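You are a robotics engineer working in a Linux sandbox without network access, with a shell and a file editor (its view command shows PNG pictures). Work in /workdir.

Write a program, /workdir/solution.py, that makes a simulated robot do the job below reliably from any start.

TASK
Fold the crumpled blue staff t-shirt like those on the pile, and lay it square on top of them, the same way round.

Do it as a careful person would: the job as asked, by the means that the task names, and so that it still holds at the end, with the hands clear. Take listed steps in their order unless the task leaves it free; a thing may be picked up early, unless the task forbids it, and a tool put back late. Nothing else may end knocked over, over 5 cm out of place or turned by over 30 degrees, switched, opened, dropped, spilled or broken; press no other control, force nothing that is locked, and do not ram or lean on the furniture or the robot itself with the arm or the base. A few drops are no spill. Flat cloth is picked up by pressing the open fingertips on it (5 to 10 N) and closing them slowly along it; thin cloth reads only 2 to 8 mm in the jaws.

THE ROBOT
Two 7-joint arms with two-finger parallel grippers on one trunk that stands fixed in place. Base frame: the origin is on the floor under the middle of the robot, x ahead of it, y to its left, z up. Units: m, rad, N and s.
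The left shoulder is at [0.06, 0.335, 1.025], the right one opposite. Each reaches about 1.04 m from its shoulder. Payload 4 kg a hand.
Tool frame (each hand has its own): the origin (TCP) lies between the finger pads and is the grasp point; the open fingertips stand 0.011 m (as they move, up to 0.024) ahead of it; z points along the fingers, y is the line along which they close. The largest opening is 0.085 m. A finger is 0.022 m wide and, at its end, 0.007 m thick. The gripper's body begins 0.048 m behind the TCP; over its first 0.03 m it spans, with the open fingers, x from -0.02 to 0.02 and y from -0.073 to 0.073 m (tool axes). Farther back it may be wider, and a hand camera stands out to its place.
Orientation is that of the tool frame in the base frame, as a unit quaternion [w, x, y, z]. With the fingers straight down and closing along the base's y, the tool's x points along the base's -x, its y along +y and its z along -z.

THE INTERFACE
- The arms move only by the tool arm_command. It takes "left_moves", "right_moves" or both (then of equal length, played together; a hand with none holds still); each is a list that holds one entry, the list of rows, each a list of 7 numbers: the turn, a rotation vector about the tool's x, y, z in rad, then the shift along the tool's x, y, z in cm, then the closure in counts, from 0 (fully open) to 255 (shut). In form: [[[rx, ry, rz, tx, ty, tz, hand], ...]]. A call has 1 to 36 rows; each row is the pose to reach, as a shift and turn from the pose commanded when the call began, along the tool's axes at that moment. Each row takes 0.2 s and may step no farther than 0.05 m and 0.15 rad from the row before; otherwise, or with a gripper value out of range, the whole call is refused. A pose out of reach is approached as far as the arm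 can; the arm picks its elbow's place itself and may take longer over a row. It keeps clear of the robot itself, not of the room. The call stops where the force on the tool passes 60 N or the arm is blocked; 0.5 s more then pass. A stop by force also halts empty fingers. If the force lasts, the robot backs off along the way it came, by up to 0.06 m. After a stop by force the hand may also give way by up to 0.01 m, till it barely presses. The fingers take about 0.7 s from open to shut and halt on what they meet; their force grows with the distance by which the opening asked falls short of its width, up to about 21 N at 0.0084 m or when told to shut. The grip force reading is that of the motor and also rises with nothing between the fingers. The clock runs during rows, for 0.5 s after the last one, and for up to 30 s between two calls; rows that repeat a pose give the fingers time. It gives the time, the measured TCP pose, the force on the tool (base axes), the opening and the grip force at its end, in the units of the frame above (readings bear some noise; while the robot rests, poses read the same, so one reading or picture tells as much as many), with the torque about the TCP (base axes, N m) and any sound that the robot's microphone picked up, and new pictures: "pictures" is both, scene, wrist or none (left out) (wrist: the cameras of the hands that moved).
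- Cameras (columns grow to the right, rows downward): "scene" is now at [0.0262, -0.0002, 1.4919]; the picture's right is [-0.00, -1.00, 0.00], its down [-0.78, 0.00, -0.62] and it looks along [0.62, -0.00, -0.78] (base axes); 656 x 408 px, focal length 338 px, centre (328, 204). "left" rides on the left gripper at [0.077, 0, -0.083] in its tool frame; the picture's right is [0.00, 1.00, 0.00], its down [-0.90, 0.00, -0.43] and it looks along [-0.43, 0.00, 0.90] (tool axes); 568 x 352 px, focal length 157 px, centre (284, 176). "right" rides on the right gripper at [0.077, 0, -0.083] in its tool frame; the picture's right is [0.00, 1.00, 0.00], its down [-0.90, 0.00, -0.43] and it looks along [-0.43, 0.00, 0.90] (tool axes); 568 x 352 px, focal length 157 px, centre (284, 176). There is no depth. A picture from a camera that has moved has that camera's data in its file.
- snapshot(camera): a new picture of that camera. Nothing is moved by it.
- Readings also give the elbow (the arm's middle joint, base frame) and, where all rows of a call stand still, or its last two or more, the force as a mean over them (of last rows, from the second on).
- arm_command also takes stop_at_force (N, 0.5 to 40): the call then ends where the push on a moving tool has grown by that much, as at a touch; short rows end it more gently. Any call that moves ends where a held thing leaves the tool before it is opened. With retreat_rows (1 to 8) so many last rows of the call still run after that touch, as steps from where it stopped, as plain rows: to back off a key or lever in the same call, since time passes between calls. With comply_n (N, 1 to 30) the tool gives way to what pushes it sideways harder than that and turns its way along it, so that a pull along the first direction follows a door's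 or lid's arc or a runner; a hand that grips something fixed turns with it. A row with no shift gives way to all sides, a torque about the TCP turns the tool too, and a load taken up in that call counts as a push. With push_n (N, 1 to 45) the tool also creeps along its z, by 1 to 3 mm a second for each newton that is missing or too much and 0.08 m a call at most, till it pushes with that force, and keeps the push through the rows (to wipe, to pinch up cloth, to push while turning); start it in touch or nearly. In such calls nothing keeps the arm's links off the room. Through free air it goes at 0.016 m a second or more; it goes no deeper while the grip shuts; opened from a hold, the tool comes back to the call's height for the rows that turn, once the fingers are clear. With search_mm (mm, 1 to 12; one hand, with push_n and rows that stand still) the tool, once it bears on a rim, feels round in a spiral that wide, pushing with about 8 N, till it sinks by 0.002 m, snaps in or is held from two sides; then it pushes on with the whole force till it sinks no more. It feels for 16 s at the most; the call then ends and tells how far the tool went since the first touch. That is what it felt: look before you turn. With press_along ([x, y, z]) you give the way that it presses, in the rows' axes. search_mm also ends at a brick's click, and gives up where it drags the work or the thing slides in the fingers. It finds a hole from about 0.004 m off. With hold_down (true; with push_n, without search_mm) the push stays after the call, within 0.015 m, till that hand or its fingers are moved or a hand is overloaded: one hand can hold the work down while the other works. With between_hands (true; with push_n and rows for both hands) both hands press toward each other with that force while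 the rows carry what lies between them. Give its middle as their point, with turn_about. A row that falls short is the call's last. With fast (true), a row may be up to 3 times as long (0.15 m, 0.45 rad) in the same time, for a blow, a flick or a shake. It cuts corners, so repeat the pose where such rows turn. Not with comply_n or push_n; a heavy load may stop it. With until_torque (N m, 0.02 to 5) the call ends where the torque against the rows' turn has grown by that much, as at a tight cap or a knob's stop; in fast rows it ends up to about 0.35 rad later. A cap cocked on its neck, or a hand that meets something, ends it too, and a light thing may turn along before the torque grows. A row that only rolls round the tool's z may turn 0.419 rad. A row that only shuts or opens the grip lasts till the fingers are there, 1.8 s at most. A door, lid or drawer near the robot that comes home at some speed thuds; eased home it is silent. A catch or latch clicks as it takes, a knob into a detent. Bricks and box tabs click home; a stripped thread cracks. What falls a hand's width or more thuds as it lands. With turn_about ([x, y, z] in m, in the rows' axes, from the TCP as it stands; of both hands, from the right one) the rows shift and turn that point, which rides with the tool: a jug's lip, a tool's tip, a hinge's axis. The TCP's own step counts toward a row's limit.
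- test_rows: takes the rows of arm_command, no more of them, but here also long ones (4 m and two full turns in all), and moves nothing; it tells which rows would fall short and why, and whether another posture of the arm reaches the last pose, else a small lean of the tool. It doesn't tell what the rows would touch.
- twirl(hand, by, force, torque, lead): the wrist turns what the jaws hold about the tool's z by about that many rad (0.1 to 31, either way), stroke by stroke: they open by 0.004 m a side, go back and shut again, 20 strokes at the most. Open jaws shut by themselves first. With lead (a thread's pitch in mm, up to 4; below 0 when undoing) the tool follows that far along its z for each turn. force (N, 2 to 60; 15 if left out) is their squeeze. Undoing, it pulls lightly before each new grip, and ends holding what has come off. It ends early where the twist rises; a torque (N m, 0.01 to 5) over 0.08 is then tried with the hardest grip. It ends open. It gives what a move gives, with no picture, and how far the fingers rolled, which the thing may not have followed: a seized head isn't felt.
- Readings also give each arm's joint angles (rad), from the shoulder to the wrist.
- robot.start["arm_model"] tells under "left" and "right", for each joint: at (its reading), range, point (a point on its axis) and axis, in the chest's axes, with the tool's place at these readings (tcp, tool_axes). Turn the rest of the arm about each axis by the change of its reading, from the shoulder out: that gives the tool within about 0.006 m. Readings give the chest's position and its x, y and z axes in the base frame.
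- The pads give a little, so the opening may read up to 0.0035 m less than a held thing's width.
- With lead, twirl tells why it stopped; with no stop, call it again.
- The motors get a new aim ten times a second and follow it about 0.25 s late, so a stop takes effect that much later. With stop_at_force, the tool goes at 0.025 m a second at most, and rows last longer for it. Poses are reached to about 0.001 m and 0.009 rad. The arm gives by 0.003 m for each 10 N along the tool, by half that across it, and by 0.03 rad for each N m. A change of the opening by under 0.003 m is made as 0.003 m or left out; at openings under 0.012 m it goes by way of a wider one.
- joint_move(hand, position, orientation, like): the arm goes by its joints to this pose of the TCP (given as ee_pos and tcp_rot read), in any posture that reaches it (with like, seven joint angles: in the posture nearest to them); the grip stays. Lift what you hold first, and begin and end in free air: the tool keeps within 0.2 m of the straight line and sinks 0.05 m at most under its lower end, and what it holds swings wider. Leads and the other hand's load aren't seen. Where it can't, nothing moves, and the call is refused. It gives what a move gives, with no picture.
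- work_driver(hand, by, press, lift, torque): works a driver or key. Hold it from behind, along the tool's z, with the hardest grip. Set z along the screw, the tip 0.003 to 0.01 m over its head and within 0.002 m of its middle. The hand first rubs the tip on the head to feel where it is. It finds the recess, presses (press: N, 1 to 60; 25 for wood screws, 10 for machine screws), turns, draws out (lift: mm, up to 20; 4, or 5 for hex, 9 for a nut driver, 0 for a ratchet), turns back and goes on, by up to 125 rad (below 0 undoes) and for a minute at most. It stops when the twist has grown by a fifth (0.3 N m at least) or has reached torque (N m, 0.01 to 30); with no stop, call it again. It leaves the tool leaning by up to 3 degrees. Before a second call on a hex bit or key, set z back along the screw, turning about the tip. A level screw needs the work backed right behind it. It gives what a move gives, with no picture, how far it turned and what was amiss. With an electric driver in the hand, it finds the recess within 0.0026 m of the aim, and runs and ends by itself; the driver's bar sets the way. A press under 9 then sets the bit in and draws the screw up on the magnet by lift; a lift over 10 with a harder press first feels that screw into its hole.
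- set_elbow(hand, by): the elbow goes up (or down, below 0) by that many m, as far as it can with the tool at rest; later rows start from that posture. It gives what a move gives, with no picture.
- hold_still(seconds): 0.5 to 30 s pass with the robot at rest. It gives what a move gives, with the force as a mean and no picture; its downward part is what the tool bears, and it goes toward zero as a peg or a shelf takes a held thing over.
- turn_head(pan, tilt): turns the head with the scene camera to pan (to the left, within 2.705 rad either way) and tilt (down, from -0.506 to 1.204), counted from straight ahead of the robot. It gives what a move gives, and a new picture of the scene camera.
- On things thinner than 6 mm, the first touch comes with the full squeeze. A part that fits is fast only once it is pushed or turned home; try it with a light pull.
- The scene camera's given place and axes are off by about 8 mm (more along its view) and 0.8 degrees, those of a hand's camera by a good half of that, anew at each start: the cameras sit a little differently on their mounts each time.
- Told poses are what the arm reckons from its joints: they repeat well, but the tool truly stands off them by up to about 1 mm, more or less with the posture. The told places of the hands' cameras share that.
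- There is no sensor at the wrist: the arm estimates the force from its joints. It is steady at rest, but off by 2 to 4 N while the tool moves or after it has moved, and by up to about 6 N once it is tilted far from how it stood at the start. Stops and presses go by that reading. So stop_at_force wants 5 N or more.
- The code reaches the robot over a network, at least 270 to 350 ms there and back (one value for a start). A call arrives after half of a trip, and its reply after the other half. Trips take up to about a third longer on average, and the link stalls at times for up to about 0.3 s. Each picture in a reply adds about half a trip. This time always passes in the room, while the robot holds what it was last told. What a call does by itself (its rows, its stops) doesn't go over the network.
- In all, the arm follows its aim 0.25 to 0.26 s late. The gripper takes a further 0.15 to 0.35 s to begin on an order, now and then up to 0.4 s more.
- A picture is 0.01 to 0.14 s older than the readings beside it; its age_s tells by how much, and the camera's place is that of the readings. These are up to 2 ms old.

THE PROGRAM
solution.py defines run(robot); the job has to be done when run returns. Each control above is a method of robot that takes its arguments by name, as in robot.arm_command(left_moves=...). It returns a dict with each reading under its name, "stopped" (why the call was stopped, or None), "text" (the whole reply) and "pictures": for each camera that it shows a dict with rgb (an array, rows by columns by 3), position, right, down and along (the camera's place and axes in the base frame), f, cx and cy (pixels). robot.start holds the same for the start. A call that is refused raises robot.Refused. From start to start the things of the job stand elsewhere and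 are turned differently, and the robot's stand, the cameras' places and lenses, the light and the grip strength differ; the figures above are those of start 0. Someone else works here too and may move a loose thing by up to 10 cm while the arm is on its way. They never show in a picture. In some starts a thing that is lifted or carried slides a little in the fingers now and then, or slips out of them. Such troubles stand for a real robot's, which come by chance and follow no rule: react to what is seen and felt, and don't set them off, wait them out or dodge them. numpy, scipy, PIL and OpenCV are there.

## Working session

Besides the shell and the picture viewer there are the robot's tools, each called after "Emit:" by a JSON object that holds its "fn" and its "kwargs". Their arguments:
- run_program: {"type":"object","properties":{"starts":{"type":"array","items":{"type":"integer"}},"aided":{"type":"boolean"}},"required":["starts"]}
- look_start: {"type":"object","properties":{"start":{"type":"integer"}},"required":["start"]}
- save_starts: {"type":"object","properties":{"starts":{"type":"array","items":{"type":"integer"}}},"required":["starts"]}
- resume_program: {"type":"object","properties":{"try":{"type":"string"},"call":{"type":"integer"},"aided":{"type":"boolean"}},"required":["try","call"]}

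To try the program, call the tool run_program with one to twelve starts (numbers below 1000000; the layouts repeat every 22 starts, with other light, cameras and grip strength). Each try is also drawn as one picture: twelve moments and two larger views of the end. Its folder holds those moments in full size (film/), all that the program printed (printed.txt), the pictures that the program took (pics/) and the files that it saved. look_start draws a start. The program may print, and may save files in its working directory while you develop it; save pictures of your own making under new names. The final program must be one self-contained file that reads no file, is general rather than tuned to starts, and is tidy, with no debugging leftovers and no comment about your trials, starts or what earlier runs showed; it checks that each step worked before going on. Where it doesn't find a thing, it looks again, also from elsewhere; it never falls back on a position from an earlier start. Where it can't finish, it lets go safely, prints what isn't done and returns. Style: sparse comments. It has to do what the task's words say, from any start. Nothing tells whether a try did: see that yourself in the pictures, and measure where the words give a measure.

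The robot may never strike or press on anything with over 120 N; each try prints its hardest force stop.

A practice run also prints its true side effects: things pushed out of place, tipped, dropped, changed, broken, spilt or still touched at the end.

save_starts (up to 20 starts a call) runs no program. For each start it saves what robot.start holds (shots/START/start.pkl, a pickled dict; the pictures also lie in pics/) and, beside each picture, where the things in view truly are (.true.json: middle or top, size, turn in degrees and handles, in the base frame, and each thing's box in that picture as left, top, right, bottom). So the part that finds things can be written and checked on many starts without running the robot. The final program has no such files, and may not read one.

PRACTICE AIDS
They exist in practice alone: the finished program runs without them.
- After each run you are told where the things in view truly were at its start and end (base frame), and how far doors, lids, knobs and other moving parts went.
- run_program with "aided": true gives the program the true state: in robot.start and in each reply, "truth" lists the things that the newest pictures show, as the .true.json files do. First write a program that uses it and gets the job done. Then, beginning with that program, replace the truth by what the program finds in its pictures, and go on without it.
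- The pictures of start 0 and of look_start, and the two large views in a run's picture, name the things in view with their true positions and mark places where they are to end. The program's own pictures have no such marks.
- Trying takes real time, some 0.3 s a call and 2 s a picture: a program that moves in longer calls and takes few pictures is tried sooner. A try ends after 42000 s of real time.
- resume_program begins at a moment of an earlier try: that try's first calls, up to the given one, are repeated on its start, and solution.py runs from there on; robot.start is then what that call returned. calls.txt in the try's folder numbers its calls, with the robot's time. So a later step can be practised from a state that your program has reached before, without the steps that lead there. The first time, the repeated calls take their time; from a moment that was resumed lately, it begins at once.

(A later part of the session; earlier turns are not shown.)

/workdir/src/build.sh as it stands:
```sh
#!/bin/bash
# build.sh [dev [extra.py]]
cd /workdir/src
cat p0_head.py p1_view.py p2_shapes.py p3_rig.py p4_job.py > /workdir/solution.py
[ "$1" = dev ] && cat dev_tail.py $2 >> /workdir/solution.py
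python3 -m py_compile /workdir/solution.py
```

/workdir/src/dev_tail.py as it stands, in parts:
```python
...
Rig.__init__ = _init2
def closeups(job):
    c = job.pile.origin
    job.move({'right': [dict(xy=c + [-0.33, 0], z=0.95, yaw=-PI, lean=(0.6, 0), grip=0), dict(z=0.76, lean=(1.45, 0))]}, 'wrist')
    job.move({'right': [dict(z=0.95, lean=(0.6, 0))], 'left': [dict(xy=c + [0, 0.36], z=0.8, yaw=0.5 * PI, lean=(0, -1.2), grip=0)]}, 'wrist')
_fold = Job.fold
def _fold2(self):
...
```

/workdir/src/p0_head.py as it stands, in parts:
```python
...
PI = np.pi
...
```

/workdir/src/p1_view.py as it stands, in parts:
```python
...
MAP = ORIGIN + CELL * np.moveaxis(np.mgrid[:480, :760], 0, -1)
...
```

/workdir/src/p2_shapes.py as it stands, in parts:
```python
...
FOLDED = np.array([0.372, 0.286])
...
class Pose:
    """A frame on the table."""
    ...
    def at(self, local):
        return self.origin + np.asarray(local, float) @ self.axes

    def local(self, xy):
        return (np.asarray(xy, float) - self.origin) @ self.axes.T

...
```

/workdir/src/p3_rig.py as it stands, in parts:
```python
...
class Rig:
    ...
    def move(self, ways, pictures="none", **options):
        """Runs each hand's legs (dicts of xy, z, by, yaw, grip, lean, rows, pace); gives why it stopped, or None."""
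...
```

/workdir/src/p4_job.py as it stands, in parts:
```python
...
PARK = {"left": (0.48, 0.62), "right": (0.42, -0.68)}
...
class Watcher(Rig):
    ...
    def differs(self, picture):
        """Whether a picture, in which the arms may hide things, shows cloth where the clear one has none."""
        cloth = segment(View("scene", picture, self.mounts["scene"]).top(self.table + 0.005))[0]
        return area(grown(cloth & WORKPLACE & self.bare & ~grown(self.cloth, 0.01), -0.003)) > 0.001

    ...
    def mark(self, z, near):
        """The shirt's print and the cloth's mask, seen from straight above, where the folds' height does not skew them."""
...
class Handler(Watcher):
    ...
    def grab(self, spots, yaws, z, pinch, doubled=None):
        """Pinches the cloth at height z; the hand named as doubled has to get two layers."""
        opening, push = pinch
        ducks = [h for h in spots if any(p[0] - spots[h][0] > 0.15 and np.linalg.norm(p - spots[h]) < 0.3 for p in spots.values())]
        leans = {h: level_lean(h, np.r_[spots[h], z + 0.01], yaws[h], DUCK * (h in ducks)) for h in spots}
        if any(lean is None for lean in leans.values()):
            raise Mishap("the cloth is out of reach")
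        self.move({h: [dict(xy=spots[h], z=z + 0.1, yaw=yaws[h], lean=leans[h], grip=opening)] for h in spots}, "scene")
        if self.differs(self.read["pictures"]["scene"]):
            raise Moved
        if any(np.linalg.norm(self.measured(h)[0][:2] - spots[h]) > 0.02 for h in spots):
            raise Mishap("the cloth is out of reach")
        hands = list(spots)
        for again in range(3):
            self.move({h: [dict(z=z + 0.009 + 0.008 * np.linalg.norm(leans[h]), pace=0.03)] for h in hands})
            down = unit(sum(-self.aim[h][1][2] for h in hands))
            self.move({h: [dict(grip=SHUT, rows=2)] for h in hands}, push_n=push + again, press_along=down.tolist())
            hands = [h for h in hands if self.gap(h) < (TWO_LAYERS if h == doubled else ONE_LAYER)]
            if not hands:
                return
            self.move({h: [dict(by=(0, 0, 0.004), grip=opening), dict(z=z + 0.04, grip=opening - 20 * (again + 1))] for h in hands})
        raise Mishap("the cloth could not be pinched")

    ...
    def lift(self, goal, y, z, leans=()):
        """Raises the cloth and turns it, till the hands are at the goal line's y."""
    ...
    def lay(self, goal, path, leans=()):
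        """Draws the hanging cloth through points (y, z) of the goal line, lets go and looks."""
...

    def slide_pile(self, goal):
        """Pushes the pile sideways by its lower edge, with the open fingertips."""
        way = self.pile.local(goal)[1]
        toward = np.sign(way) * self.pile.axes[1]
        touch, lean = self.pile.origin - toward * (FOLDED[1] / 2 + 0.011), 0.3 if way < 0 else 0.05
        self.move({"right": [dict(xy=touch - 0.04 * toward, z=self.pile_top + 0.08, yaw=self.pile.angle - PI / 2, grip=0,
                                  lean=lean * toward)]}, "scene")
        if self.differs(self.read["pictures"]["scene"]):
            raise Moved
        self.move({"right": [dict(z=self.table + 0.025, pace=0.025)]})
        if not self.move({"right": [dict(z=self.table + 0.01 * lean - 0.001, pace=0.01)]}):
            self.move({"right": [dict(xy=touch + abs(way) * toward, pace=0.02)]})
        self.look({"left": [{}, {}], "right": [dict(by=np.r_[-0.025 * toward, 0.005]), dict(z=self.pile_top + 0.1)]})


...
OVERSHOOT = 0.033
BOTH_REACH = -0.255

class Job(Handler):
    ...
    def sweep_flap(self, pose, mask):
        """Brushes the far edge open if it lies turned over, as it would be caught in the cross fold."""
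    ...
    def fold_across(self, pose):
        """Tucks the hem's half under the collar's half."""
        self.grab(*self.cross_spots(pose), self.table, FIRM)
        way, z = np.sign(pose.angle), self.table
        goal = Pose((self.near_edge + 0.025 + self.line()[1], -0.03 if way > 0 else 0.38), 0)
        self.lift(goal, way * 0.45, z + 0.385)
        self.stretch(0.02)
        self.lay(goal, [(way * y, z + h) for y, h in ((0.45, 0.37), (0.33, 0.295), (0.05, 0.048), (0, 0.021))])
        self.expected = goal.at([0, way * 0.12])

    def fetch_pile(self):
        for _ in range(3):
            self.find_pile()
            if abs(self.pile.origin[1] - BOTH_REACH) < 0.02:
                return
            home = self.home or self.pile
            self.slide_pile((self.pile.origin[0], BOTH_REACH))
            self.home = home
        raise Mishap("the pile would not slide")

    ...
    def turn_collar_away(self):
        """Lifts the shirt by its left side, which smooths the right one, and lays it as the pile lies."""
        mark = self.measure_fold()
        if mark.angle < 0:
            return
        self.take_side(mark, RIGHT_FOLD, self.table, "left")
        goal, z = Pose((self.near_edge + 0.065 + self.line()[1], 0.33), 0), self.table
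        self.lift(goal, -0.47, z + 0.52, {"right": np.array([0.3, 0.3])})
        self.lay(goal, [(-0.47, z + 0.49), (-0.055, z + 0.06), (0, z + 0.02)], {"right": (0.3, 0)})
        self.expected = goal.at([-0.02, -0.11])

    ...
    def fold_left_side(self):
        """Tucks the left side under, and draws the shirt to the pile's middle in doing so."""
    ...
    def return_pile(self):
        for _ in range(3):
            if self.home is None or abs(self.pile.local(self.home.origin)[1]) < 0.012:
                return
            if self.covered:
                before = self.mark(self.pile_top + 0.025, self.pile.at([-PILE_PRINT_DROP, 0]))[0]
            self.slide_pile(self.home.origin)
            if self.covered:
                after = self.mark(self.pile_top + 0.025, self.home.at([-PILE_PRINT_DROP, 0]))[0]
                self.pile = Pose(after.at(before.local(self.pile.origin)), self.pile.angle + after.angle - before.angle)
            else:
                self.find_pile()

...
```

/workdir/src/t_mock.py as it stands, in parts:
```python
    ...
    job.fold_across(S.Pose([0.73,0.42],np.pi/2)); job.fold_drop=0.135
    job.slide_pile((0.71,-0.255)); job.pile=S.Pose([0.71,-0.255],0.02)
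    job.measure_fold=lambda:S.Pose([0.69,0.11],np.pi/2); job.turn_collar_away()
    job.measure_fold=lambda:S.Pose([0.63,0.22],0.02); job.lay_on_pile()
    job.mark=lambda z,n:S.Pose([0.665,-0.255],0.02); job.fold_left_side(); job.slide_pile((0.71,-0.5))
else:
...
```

```bash
cd /workdir; cut -c1-420 runs/022_start0/printed.txt | grep -v 'corners=' | head -90
```

```text
      SAID right hand out of reach, approached as far as the arm can: row 13 (row 13: joint 6, 7 at its end (1 is at the shoulder); short by 0.012 m and 0.0 rad) left joints allow a turn about the tool's z of: [0.0, -6.283] right joints allow a turn about the tool's z of: [6.283, 0.0]
[move] t=4.0 real=3  | l [0.48 0.62 1.05] e=1/3 F=[ 0.  2. -1.] g=7.0 | r [ 0.42  -0.669  1.049] e=11/9 F=[1. 1. 2.] g=7.0
#### A
[move] t=10.8 real=8  | l [0.545 0.084 0.915] e=1/6 F=[2. 3. 0.] g=7.0 | r [0.799 0.084 0.915] e=4/6 F=[-1. -0.  2.] g=7.0
[move] t=12.5 real=9  | l [0.545 0.085 0.828] e=1/6 F=[-0.  2.  1.] g=7.0 | r [0.795 0.085 0.828] e=1/8 F=[-0.  0.  1.] g=7.0
[move] t=16.0 real=11  | l [0.517 0.072 1.334] e=1/2 F=[2. 4. 1.] g=7.0 | r [0.775 0.091 1.333] e=3/7 F=[ 1. -1.  0.] g=7.0
[move] t=20.4 real=14  | l [ 0.549 -0.353  0.914] e=1/1 F=[1. 4. 1.] g=7.0 | r [ 0.805 -0.336  0.916] e=2/7 F=[-1.  0.  1.] g=7.0
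[move] t=22.8 real=15  | l [ 0.554 -0.407  0.877] e=1/2 F=[2. 3. 0.] g=7.0 | r [ 0.809 -0.389  0.875] e=1/11 F=[-1. -1.  2.] g=7.0
[move] t=30.6 real=21  | l [0.481 0.619 1.051] e=2/5 F=[-0.  2.  0.] g=7.0 | r [ 0.419 -0.679  1.048] e=2/5 F=[-1.  2.  1.] g=7.0
#### B
[move] t=36.2 real=25  | l [ 0.528 -0.16   0.954] e=1/2 F=[2. 2. 0.] g=7.0 | r [ 0.778 -0.131  0.954] e=2/8 F=[-0.  1.  1.] g=7.0
[move] t=38.5 real=26  | l [ 0.529 -0.16   0.867] e=0/3 F=[1. 3. 1.] g=7.0 | r [ 0.777 -0.13   0.866] e=1/7 F=[-2.  1.  1.] g=7.0
[move] t=41.4 real=28  | l [ 0.547 -0.36   1.1  ] e=1/4 F=[2. 4. 2.] g=7.0 | r [ 0.806 -0.342  1.101] e=2/5 F=[-1.  1.  2.] g=7.0
[move] t=44.8 real=30  | l [ 0.538 -0.197  0.914] e=1/6 F=[0. 2. 0.] g=7.0 | r [ 0.796 -0.178  0.913] e=2/5 F=[ 0.  0. -1.] g=7.0
[move] t=46.9 real=31  | l [ 0.535 -0.147  0.88 ] e=1/6 F=[ 1.  3. -1.] g=7.0 | r [ 0.792 -0.129  0.879] e=2/6 F=[-2.  1.  0.] g=7.0
[move] t=53.6 real=36  | l [0.481 0.62  1.051] e=1/6 F=[-1.  3.  0.] g=7.0 | r [ 0.418 -0.679  1.049] e=2/11 F=[0. 2. 1.] g=7.0
#### A
[move] t=59.7 real=40  | l [0.545 0.085 0.915] e=1/6 F=[2. 1. 1.] g=7.0 | r [0.798 0.084 0.914] e=3/8 F=[-1.  0.  1.] g=7.0
[move] t=62.0 real=41  | l [0.545 0.085 0.828] e=0/6 F=[ 2.  3. -1.] g=7.0 | r [0.795 0.086 0.829] e=1/9 F=[ 0. -0.  1.] g=7.0
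[move] t=66.3 real=44  | l [0.496 0.038 1.334] e=0/3 F=[2. 4. 1.] g=7.0 | r [0.751 0.077 1.332] e=4/3 F=[ 0. -0.  1.] g=7.0
[move] t=70.8 real=47  | l [ 0.557 -0.382  0.915] e=2/3 F=[2. 3. 0.] g=7.0 | r [ 0.81  -0.348  0.917] e=3/4 F=[-2.  1.  1.] g=7.0
[move] t=73.0 real=48  | l [ 0.565 -0.437  0.876] e=1/4 F=[2. 2. 2.] g=7.0 | r [ 0.818 -0.403  0.876] e=1/7 F=[-1.  1.  1.] g=7.0
[move] t=80.8 real=54  | l [0.481 0.619 1.05 ] e=1/4 F=[ 1.  2. -1.] g=7.0 | r [ 0.418 -0.68   1.048] e=2/6 F=[-0.  1.  2.] g=7.0
#### B
[move] t=86.1 real=58 stopped in row 18 (left hand): the arm was blocked (arm near the other arm); the commanded | l [ 0.521 -0.178  0.956] e=0/17 F=[ 1.  3. -0.] g=7.0 | r [ 0.764 -0.156  0.957] e=0/10 F=[-0. -0.  2.] g=7.0
[move] t=88.7 real=59  | l [ 0.522 -0.176  0.867] e=2/6 F=[1. 3. 1.] g=7.0 | r [ 0.763 -0.157  0.864] e=2/5 F=[-0.  1.  1.] g=7.0
[move] t=91.7 real=61  | l [ 0.559 -0.391  1.099] e=1/4 F=[1. 3. 0.] g=7.0 | r [ 0.81  -0.356  1.099] e=1/4 F=[-0. -0. -1.] g=7.0
[move] t=94.3 real=63  | l [ 0.539 -0.226  0.915] e=2/6 F=[2. 3. 0.] g=7.0 | r [ 0.785 -0.193  0.915] e=1/3 F=[-2.  1. -0.] g=7.0
[move] t=96.5 real=64  | l [ 0.532 -0.177  0.879] e=1/5 F=[1. 4. 2.] g=7.0 | r [ 0.779 -0.143  0.88 ] e=1/4 F=[-1.  1.  1.] g=7.0
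[move] t=102.7 real=69  | l [0.481 0.619 1.05 ] e=1/3 F=[-1.  3. -0.] g=7.0 | r [ 0.42  -0.68   1.051] e=1/4 F=[ 0. -0.  2.] g=7.0
clock: 102.7
left_ee_pos: [0.4809, 0.6193, 1.0663]
left_tcp_rot: [0.0, 0.993, 0.119, 0.001]
left_force: [-1.2, 2.9, -0.3]
left_wrist_torque: [-0.55, -0.08, -0.1]
left_finger_gap: 0.0416
left_gripper_force: 0.1
left_joint angles: [-0.897, 0.543, -0.548, 1.136, 0.272, 1.529, 0.166]
left_elbow: [0.1891, 0.5019, 1.387]
right_ee_pos: [0.4198, -0.6801, 1.0667]
right_tcp_rot: [0.002, 0.993, 0.12, 0.0]
right_force: [0.1, -0.2, 1.7]
right_wrist_torque: [-0.06, -0.1, 0.06]
right_finger_gap: 0.0416
right_gripper_force: 0.0
right_joint angles: [-1.339, 0.759, -1.302, 1.162, 0.737, 1.689, 0.48]
right_elbow: [0.1159, -0.61, 1.3342]
left joints allow a turn about the tool's z of: [3.316, -3.491]
right joints allow a turn about the tool's z of: [4.014, -2.793]
chest position: [-0.0, -0.0, 1.0248]
chest axes: [[1.0, 0.0, 0.0], [0.0, 1.0, 0.0], [0.0, 0.0, 1.0]]
head pan, tilt: [-0.002, 0.897]
stops so far: 1
      SAID right hand out of reach, approached as far as the arm can: row 8 (row 8: joint 4 at its end (1 is at the shoulder); short by 0.019 m and 0.087 rad) right joints allow a turn about the tool's z of: [5.236, -3.665] stops so far: 1
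      SAID right hand out of reach, approached as far as the arm can: row 1 (row 1: joint 4 at its end (1 is at the shoulder); short by 0.018 m and 0.087 rad) right joints allow a turn about the tool's z of: [5.236, -3.665] stops so far: 1
      SAID right hand out of reach, approached as far as the arm can: row 1 (row 1: joint 4 at its end (1 is at the shoulder); short by 0.023 m and 0.087 rad) right joints allow a turn about the tool's z of: [5.236, -3.491] stops so far: 1
      SAID right hand out of reach, approached as far as the arm can: row 1 (row 1: joint 4 at its end (1 is at the shoulder); short by 0.024 m and 0.105 rad) right joints allow a turn about the tool's z of: [5.236, -3.491] stops so far: 1
      SAID right hand out of reach, approached as far as the arm can: row 1 (row 1: joint 4 at its end (1 is at the shoulder); short by 0.033 m and 0.14 rad) right joints allow a turn about the tool's z of: [5.236, -3.491] stops so far: 1
      SAID right hand out of reach, approached as far as the arm can: row 1 (row 1: joint 4 at its end (1 is at the shoulder); short by 0.032 m and 0.14 rad) right joints allow a turn about the tool's z of: [5.236, -3.491] stops so far: 1
      SAID right hand out of reach, approached as far as the arm can: row 1 (row 1: joint 4 at its end (1 is at the shoulder); short by 0.031 m and 0.122 rad) right joints allow a turn about the tool's z of: [5.236, -3.491] stops so far: 1
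[move] t=114.3 real=78  | r [ 0.382 -0.509  0.909] e=0/662 F=[-1.  0.  2.] g=7.0
      SAID right hand out of reach, approached as far as the arm can: row 1 (row 1: joint 4 at its end (1 is at the shoulder); short by 0.002 m and 0.122 rad) left joints allow a turn about the tool's z of: [3.316, -3.491] right joints allow a turn about the tool's z of: [5.236, -3.491] stops so far: 1
      SAID right hand out of reach, approached as far as the arm can: row 1 (row 1: joint 4 at its end (1 is at the shoulder); short by 0.002 m and 0.14 rad) left joints allow a turn about the tool's z of: [3.316, -3.665] right joints allow a turn about the tool's z of: [5.411, -3.491] stops so far: 1
      SAID right hand out of reach, approached as far as the arm can: row 1 (row 1: joint 4 at its end (1 is at the shoulder); short by 0.002 m and 0.122 rad) left joints allow a turn about the tool's z of: [3.491, -3.665] right joints allow a turn about the tool's z of: [5.411, -3.491] stops so far: 1
      SAID right hand out of reach, approached as far as the arm can: row 1 (row 1: joint 4 at its end (1 is at the shoulder); short by 0.002 m and 0.105 rad) left joints allow a turn about the tool's z of: [3.491, -3.665] right joints allow a turn about the tool's z of: [5.411, -3.491] stops so far: 1
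      SAID right hand out of reach, approached as far as the arm can: row 1 (row 1: joint 4 at its end (1 is at the shoulder); short by 0.003 m and 0.122 rad) left joints allow a turn about the tool's z of: [3.491, -3.665] right joints allow a turn about the tool's z of: [5.411, -3.491] stops so far: 1
      SAID right hand out of reach, approached as far as the arm can: row 1 (row 1: joint 4 at its end (1 is at the shoulder); short by 0.003 m and 0.105 rad) left joints allow a turn about the tool's z of: [3.491, -3.84] right joints allow a turn about the tool's z of: [5.411, -3.491] stops so far: 1
      SAID right hand out of reach, approached as far as the arm can: row 1 (row 1: joint 4 at its end (1 is at the shoulder); short by 0.004 m and 0.087 rad) left joints allow a turn about the tool's z of: [3.491, -3.84] right joints allow a turn about the tool's z of: [5.411, -3.491] stops so far: 1
      SAID right hand out of reach, approached as far as the arm can: row 1 (row 1: joint 4 at its end (1 is at the shoulder); short by 0.004 m and 0.07 rad) left joints allow a turn about the tool's z of: [3.491, -4.014] right joints allow a turn about the tool's z of: [5.411, -3.316] stops so far: 1
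[move] t=128.5 real=90 the arms fall short | r [ 0.385 -0.515  0.914] e=14/234 F=[-0. -1.  0.] g=7.0 | l [0.553 0.379 0.971] e=0/232 F=[1. 2. 0.] g=7.0
```

```bash
cd /workdir/src; python3 - <<'E'
s=open('p4_job.py').read()
s=s.replace("BOTH_REACH = -0.255","BOTH_REACH = -0.19")
s=s.replace("-0.03 if way > 0 else 0.38","0.035 if way > 0 else 0.38")
s=s.replace('''self.lift(goal, -0.47, z + 0.52, {"right": np.array([0.3, 0.3])})
        self.lay(goal, [(-0.47, z + 0.49),''','''self.lift(goal, -0.47, z + 0.55, {"right": np.array([0.3, 0.3])})
        self.lay(goal, [(-0.47, z + 0.52),''')
a=s.index("    def slide_pile"); b=s.index("        if self.differs(self.read",a)
s=s[:a]+'''    def slide_pile(self, goal):
        """Pushes the pile sideways to a pose by its lower edge, with the open fingertips."""
        way = np.sign(self.pile.local(goal.origin)[1])
        toward, lean = way * goal.axes[1], 0.3 if way < 0 else 0.05
        touch, end = (p.at([0, -way * (FOLDED[1] / 2 + 0.012 - 0.025 * lean)]) for p in (self.pile, goal))
        self.move({"right": [dict(xy=touch - 0.045 * toward, z=self.pile_top + 0.08, yaw=goal.angle - PI / 2, grip=0,
                                  lean=lean * toward)]}, "scene")
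'''+s[b:]
s=s.replace("dict(xy=touch + abs(way) * toward, pace=0.02)","dict(xy=end, pace=0.02)")
s=s.replace("self.slide_pile((self.pile.origin[0], BOTH_REACH))","self.slide_pile(Pose((self.pile.origin[0], BOTH_REACH), self.pile.angle))")
s=s.replace("self.slide_pile(self.home.origin)","self.slide_pile(self.home)")
open('p4_job.py','w').write(s)
s=open('dev_tail.py').read()
a=s.index("def closeups(job):"); b=s.index("_fold = Job.fold")
s=s[:a]+'''def closeups(job):
    c = job.pile.origin
    job.move({'right': [dict(xy=PARK['right'], z=1.05, lean=(0, 0))], 'left': [dict(xy=c + [0, 0.4], z=0.95, yaw=0.5 * PI, lean=(0, -0.6), grip=0)]})
    job.move({'left': [dict(z=0.8, lean=(0, -1.3))]}, 'wrist')
'''+s[b:]
open('dev_tail.py','w').write(s)
s=open('t_mock.py').read()
s=s.replace("job.slide_pile((0.71,-0.255)); job.pile=S.Pose([0.71,-0.255],0.02)","job.slide_pile(S.Pose((0.71,-0.19),0.02)); job.pile=S.Pose([0.71,-0.19],0.02); job.swept=False; job.sweep_flap(S.Pose([0.75,0.42],np.pi/2),(S.MAP[...,0]<0.94)); print(job.mark(0.773,np.array([0.66,-0.5]))[0].origin)")
s=s.replace("job.mark=lambda z,n:S.Pose([0.665,-0.255],0.02); job.fold_left_side(); job.slide_pile((0.71,-0.5))","job.mark=lambda z,n:(S.Pose([0.665,-0.22],0.02),0); job.fold_left_side(); job.slide_pile(S.Pose((0.71,-0.5),0))")
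open('t_mock.py','w').write(s)
E
cat > extra.py <<'E'

_run = run
def run(robot):
    global FIRST_RUN, OUTER
    if not (abs(robot.start['left_ee_pos'][0] - 0.4334) < 0.001 and abs(robot.start['left_ee_pos'][1] - 0.1536) < 0.001):
        FIRST_RUN, OUTER = 0.52, -1
    print('variant', FIRST_RUN, OUTER)
    _run(robot)
E
./build.sh dev extra.py; python3 t_mock.py 0 all 2>&1 | grep -v corners= | tail -42 | cut -c1-200
```

```text
[slide_pile] t=188.6 real=5  | r [ 0.715 -0.693  0.865] e=0/0 F=[0. 0. 0.] g=85.0
  == differs False 
[slide_pile] t=190.3 real=5  | r [ 0.715 -0.693  0.771] e=0/0 F=[0. 0. 0.] g=85.0
[slide_pile] t=191.8 real=5  | r [ 0.715 -0.693  0.746] e=0/0 F=[0. 0. 0.] g=85.0
[slide_pile] t=196.3 real=5  | r [ 0.713 -0.344  0.746] e=0/0 F=[0. 0. 0.] g=85.0
[look] t=200.0 real=5  | l [0.48 0.62 1.05] e=0/0 F=[0. 0. 0.] g=41.7 | r [ 0.42 -0.68  1.05] e=0/0 F=[0. 0. 0.] g=85.0
[sweep_flap] t=206.7 real=5  | l [1.002 0.1   0.758] e=0/0 F=[0. 0. 0.] g=85.0 | r [ 1.002 -0.15   0.758] e=0/0 F=[0. 0. 0.] g=85.0
[look] t=212.0 real=5  | l [0.48 0.62 1.05] e=0/0 F=[0. 0. 0.] g=85.0 | r [ 0.42 -0.68  1.05] e=0/0 F=[0. 0. 0.] g=85.0
  == sweep_flap True 
[mark] t=214.3 real=5  | r [ 0.604 -0.5    1.053] e=0/0 F=[0. 0. 0.] g=85.0
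  == mark (array([ 0.662, -0.5  ]), np.float64(1.5)) 
[ 0.662 -0.5  ]
[grab] t=217.8 real=5  | r [0.555 0.007 0.846] e=0/0 F=[0. 0. 0.] g=58.3 | l [0.555 0.257 0.846] e=0/0 F=[0. 0. 0.] g=58.3
  == differs False 
[grab] t=219.5 real=5  | r [0.555 0.007 0.755] e=0/0 F=[0. 0. 0.] g=58.3 | l [0.555 0.257 0.755] e=0/0 F=[0. 0. 0.] g=58.3
[grab] t=220.8 real=5  | r [0.555 0.007 0.755] e=0/0 F=[0. 0. 0.] g=4.0 | l [0.555 0.257 0.755] e=0/0 F=[0. 0. 0.] g=4.0
[lift] t=225.7 real=5  | l [ 0.803 -0.14   1.296] e=0/0 F=[0. 0. 0.] g=4.0 | r [ 0.543 -0.14   1.296] e=0/0 F=[0. 0. 0.] g=4.0
[lay] t=229.6 real=5  | l [0.801 0.275 0.806] e=0/0 F=[0. 0. 0.] g=4.0 | r [0.544 0.275 0.806] e=0/0 F=[0. 0. 0.] g=4.0
[lay] t=231.1 real=5  | l [0.801 0.33  0.766] e=0/0 F=[0. 0. 0.] g=4.0 | r [0.544 0.33  0.766] e=0/0 F=[0. 0. 0.] g=4.0
[look] t=237.6 real=5  | l [0.48 0.62 1.05] e=0/0 F=[0. 0. 0.] g=41.7 | r [ 0.42 -0.68  1.05] e=0/0 F=[0. 0. 0.] g=41.7
[grab] t=242.3 real=5  | l [0.53  0.083 0.846] e=0/0 F=[0. 0. 0.] g=58.3 | r [0.78  0.088 0.846] e=0/0 F=[0. 0. 0.] g=58.3
  == differs False 
[grab] t=243.8 real=5  | l [0.53  0.083 0.759] e=0/0 F=[0. 0. 0.] g=58.3 | r [0.78  0.088 0.759] e=0/0 F=[0. 0. 0.] g=58.3
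[grab] t=245.1 real=5  | l [0.53  0.083 0.759] e=0/0 F=[0. 0. 0.] g=4.0 | r [0.78  0.088 0.759] e=0/0 F=[0. 0. 0.] g=4.0
[lift] t=248.6 real=6  | l [0.552 0.145 1.265] e=0/0 F=[0. 0. 0.] g=4.0 | r [0.812 0.15  1.265] e=0/0 F=[0. 0. 0.] g=4.0
[lay] t=252.3 real=6  | l [ 0.563 -0.28   0.845] e=0/0 F=[0. 0. 0.] g=4.0 | r [ 0.819 -0.275  0.845] e=0/0 F=[0. 0. 0.] g=4.0
[lay] t=253.8 real=6  | l [ 0.564 -0.335  0.807] e=0/0 F=[0. 0. 0.] g=4.0 | r [ 0.82  -0.33   0.807] e=0/0 F=[0. 0. 0.] g=4.0
[look] t=259.9 real=6  | l [0.48 0.62 1.05] e=0/0 F=[0. 0. 0.] g=41.7 | r [ 0.42 -0.68  1.05] e=0/0 F=[0. 0. 0.] g=41.7
[grab] t=264.2 real=6  | l [ 0.559 -0.08   0.885] e=0/0 F=[0. 0. 0.] g=58.3 | r [ 0.809 -0.075  0.885] e=0/0 F=[0. 0. 0.] g=58.3
  == differs False 
[grab] t=265.7 real=6  | l [ 0.559 -0.08   0.798] e=0/0 F=[0. 0. 0.] g=58.3 | r [ 0.809 -0.075  0.797] e=0/0 F=[0. 0. 0.] g=58.3
[grab] t=267.0 real=6  | l [ 0.559 -0.08   0.798] e=0/0 F=[0. 0. 0.] g=4.0 | r [ 0.809 -0.075  0.797] e=0/0 F=[0. 0. 0.] g=4.0
[lift] t=269.9 real=6  | l [ 0.561 -0.292  1.03 ] e=0/0 F=[0. 0. 0.] g=4.0 | r [ 0.821 -0.287  1.03 ] e=0/0 F=[0. 0. 0.] g=4.0
[lay] t=272.2 real=6  | l [ 0.56  -0.127  0.845] e=0/0 F=[0. 0. 0.] g=4.0 | r [ 0.816 -0.122  0.845] e=0/0 F=[0. 0. 0.] g=4.0
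[lay] t=273.7 real=6  | l [ 0.559 -0.077  0.811] e=0/0 F=[0. 0. 0.] g=4.0 | r [ 0.815 -0.072  0.811] e=0/0 F=[0. 0. 0.] g=4.0
[look] t=278.8 real=6  | l [0.48 0.62 1.05] e=0/0 F=[0. 0. 0.] g=41.7 | r [ 0.42 -0.68  1.05] e=0/0 F=[0. 0. 0.] g=41.7
[slide_pile] t=283.1 real=6  | r [0.707 0.002 0.865] e=0/0 F=[0. 0. 0.] g=85.0
  == differs False 
[slide_pile] t=284.8 real=6  | r [0.707 0.002 0.771] e=0/0 F=[0. 0. 0.] g=85.0
[slide_pile] t=286.3 real=6  | r [0.707 0.002 0.748] e=0/0 F=[0. 0. 0.] g=85.0
[slide_pile] t=290.8 real=6  | r [ 0.71  -0.353  0.748] e=0/0 F=[0. 0. 0.] g=85.0
[look] t=294.7 real=6  | l [0.48 0.62 1.05] e=0/0 F=[0. 0. 0.] g=41.7 | r [ 0.42 -0.68  1.05] e=0/0 F=[0. 0. 0.] g=85.0
```

Emit:
{"fn": "run_program", "kwargs": {"starts": [0,5], "aided": true}}

```text
start 0: the program ran to its end; ended at 352 s after 86 calls; force stops 0; side effects: none; picture: runs/023_start0/film.png
truly, at the start (base frame, m): blue staff t-shirt middle [0.627, 0.056, 0.761], its own corners (two of the hem, then the upper outer ends) [[0.542, -0.045, 0.742], [0.545, -0.078, 0.742], [0.507, 0.159, 0.742], [0.59, 0.282, 0.747]], the middle of its top edge [0.721, 0.218, 0.745], 27% lying open
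truly, at the end (base frame, m): blue staff t-shirt middle [0.695, -0.512, 0.792], its own corners (two of the hem, then the upper outer ends) [[0.834, -0.455, 0.781], [0.842, -0.537, 0.788], [0.741, -0.467, 0.78], [0.751, -0.537, 0.793]], the middle of its top edge [0.883, -0.508, 0.781], 30% lying open; folded blue t-shirt middle [0.719, -0.493, 0.749], turned -90.0 degrees; folded blue t-shirt middle [0.711, -0.501, 0.769], turned -89.0 degrees
0.791] e=3/8 F=[-2.  1.  0.] g=57.2
[grab] t=300.9 real=2666  | l [ 0.56  -0.085  0.794] e=0/8 F=[ 2.  3. 10.] g=4.8 | r [ 0.811 -0.075  0.793] e=0/13 F=[-2. -2. 10.] g=6.4
      SAID left hand out of reach, approached as far as the arm can: row 10 (row 10: the arm would meet the other arm; short by 0.005 m and 0.0 rad) left joints allow a turn about the tool's z of: [4.363, -0.524] right joints allow a turn about the tool's z of: [0.0, -3.142]
[lift] t=306.9 real=2780  | l [ 0.559 -0.292  1.011] e=15/15 F=[3. 3. 1.] g=4.4 | r [ 0.816 -0.277  1.013] e=13/7 F=[-3.  2.  1.] g=4.8
[lay] t=309.8 real=2826  | l [ 0.55  -0.132  0.84 ] e=1/13 F=[1. 2. 2.] g=4.4 | r [ 0.806 -0.113  0.84 ] e=1/7 F=[-2.  0.  0.] g=4.8
[lay] t=311.2 real=2852  | l [ 0.546 -0.082  0.807] e=1/6 F=[2. 2. 2.] g=4.4 | r [ 0.803 -0.064  0.806] e=1/3 F=[-3. -0.  0.] g=4.8
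[look] t=317.1 real=2892  | l [0.477 0.619 1.056] e=6/3 F=[0. 2. 0.] g=41.6 | r [ 0.418 -0.679  1.048] e=3/9 F=[-0. -0.  1.] g=42.0
      corners=[[0.868,-0.312,0.786],[0.836,-0.039,0.8],[0.52,-0.077,0.802],[0.548,-0.35,0.802]] top_z=0.818 own_corners=[[0.822,-0.137,0.781],[0.834,-0.219,0.788],[0.73,-0.154,0.78],[0.743,-0.223,0.793]] lies_open=0.3 neck=[0.873,-0.188,0.781]
[mark] t=321.6 real=2895  | r [ 0.6   -0.192  1.088] e=4/5 F=[-0. -0.  1.] g=85.2
  == mark (array([ 0.657, -0.192]), np.float64(6.6)) 
[slide_pile] t=325.6 real=2898  | r [0.69  0.005 0.859] e=1/4 F=[-3.  1.  0.] g=85.2
  == differs False 
[slide_pile] t=328.2 real=2899  | r [0.691 0.006 0.766] e=2/7 F=[-1.  2. -0.] g=85.2
[slide_pile] t=329.8 real=2900  | r [0.69  0.005 0.744] e=2/6 F=[1. 1. 4.] g=85.2
[slide_pile] t=334.5 real=2951  | r [ 0.708 -0.352  0.75 ] e=8/10 F=[-2.  7. 12.] g=87.6
[look] t=339.1 real=2961  | l [0.48 0.62 1.05] e=0/6 F=[0. 3. 0.] g=41.6 | r [ 0.418 -0.681  1.04 ] e=11/6 F=[-1. -0.  1.] g=85.2
      corners=[[0.873,-0.632,0.786],[0.853,-0.357,0.8],[0.536,-0.381,0.802],[0.551,-0.655,0.802]] top_z=0.818 own_corners=[[0.834,-0.455,0.781],[0.842,-0.537,0.788],[0.741,-0.467,0.78],[0.751,-0.537,0.793]] lies_open=0.3 neck=[0.883,-0.508,0.781]
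      pile [0.711, -0.501, 0.769] -89.0
[mark] t=343.7 real=2964  | r [ 0.606 -0.506  1.087] e=3/9 F=[-1.  1.  1.] g=85.2
  == mark (array([ 0.668, -0.501]), np.float64(3.8)) 
[closeups] t=348.9 real=2967  | r [ 0.421 -0.678  1.049] e=2/7 F=[-1.  1.  1.] g=85.2 | l [ 0.716 -0.096  0.946] e=7/12 F=[3. 3. 1.] g=85.2
[closeups] t=351.7 real=2969  | l [ 0.711 -0.1    0.798] e=2/11 F=[2. 4. 2.] g=85.2

start 5: the program ran to its end; ended at 303 s after 76 calls; force stops 0; side effects: none; picture: runs/023_start5/film.png
truly, at the start (base frame, m): blue staff t-shirt middle [0.674, 0.063, 0.761], its own corners (two of the hem, then the upper outer ends) [[0.603, -0.049, 0.742], [0.611, -0.081, 0.742], [0.541, 0.149, 0.742], [0.606, 0.282, 0.747]], the middle of its top edge [0.745, 0.236, 0.745], 27% lying open; folded blue t-shirt middle [0.71, -0.504, 0.769], turned -89.0 degrees
truly, at the end (base frame, m): blue staff t-shirt middle [0.693, -0.506, 0.791], its own corners (two of the hem, then the upper outer ends) [[0.831, -0.428, 0.781], [0.816, -0.529, 0.785], [0.733, -0.456, 0.78], [0.767, -0.526, 0.788]], the middle of its top edge [0.877, -0.504, 0.781], 31% lying open; folded blue t-shirt middle [0.717, -0.497, 0.749], turned -91.0 degrees; folded blue t-shirt middle [0.709, -0.503, 0.769], turned -90.0 degrees
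=[-3.  3. -3.] g=6.4
[lay] t=260.9 real=2378  | l [ 0.54  -0.127  0.839] e=1/5 F=[-2. -2. -0.] g=3.6 | r [ 0.798 -0.107  0.838] e=2/7 F=[-1.  1. -2.] g=6.4
[lay] t=262.4 real=2404  | l [ 0.536 -0.079  0.806] e=1/9 F=[ 1. -3.  2.] g=3.6 | r [ 0.794 -0.06   0.807] e=1/4 F=[-0.  1. -0.] g=6.4
[look] t=268.4 real=2445  | l [0.478 0.621 1.047] e=4/7 F=[-1. -1. -0.] g=41.7 | r [ 0.42  -0.68   1.052] e=2/1 F=[-1.  0. -2.] g=41.7
      corners=[[0.869,-0.311,0.79],[0.836,-0.023,0.802],[0.511,-0.072,0.8],[0.55,-0.352,0.802]] top_z=0.819 own_corners=[[0.817,-0.103,0.781],[0.809,-0.205,0.786],[0.721,-0.137,0.78],[0.76,-0.204,0.788]] lies_open=0.31 neck=[0.867,-0.175,0.781]
[mark] t=272.2 real=2447  | r [ 0.593 -0.191  1.083] e=2/6 F=[-1.  1. -3.] g=85.1
  == mark (array([ 0.658, -0.185]), np.float64(2.8)) 
[slide_pile] t=276.2 real=2450  | r [0.685 0.004 0.858] e=2/4 F=[-0.  2. -4.] g=85.1
  == differs False 
[slide_pile] t=278.2 real=2451  | r [0.686 0.003 0.767] e=2/4 F=[ 2.  2. -3.] g=85.1
[slide_pile] t=279.7 real=2452  | r [0.685 0.003 0.743] e=1/3 F=[ 1.  2. -2.] g=85.1
[slide_pile] t=284.3 real=2502  | r [ 0.703 -0.355  0.75 ] e=8/5 F=[0. 4. 5.] g=87.1
[look] t=285.7 real=2520 stopped in row 3 (right hand): the held thing left the tool; the commanded pose is now the | l [0.481 0.62  1.051] e=0/6 F=[-1. -1.  0.] g=41.7 | r [ 0.7   -0.335  0.808] e=0/3 F=[ 0.  2. -3.] g=85.1
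      corners=[[0.869,-0.64,0.791],[0.855,-0.349,0.8],[0.529,-0.377,0.8],[0.547,-0.659,0.802]] top_z=0.82 own_corners=[[0.831,-0.428,0.781],[0.816,-0.529,0.785],[0.733,-0.456,0.78],[0.767,-0.526,0.788]] lies_open=0.31 neck=[0.877,-0.504,0.781]
      pile [0.717, -0.497, 0.749] -91.0
      pile [0.709, -0.503, 0.769] -90.0
[look] t=290.1 real=2525  | l [0.48  0.621 1.049] e=1/5 F=[-3. -2.  1.] g=41.7 | r [ 0.42  -0.679  1.049] e=1/5 F=[-0.  3. -3.] g=85.1
      corners=[[0.869,-0.64,0.791],[0.855,-0.349,0.8],[0.529,-0.377,0.8],[0.547,-0.659,0.802]] top_z=0.82 own_corners=[[0.831,-0.428,0.781],[0.816,-0.529,0.785],[0.733,-0.456,0.78],[0.767,-0.526,0.788]] lies_open=0.31 neck=[0.877,-0.504,0.781]
      pile [0.709, -0.503, 0.769] -90.0
[mark] t=294.7 real=2527  | r [ 0.6   -0.505  1.084] e=1/5 F=[-1.  1. -3.] g=85.1
  == mark (array([ 0.668, -0.5  ]), np.float64(-1.1)) 
[closeups] t=299.9 real=2530  | r [ 0.42  -0.679  1.05 ] e=1/8 F=[ 0.  0. -4.] g=85.1 | l [ 0.707 -0.104  0.95 ] e=2/4 F=[-2. -3.  1.] g=82.9
[closeups] t=302.9 real=2532  | l [ 0.705 -0.108  0.8  ] e=3/2 F=[-2. -3.  2.] g=82.9
```

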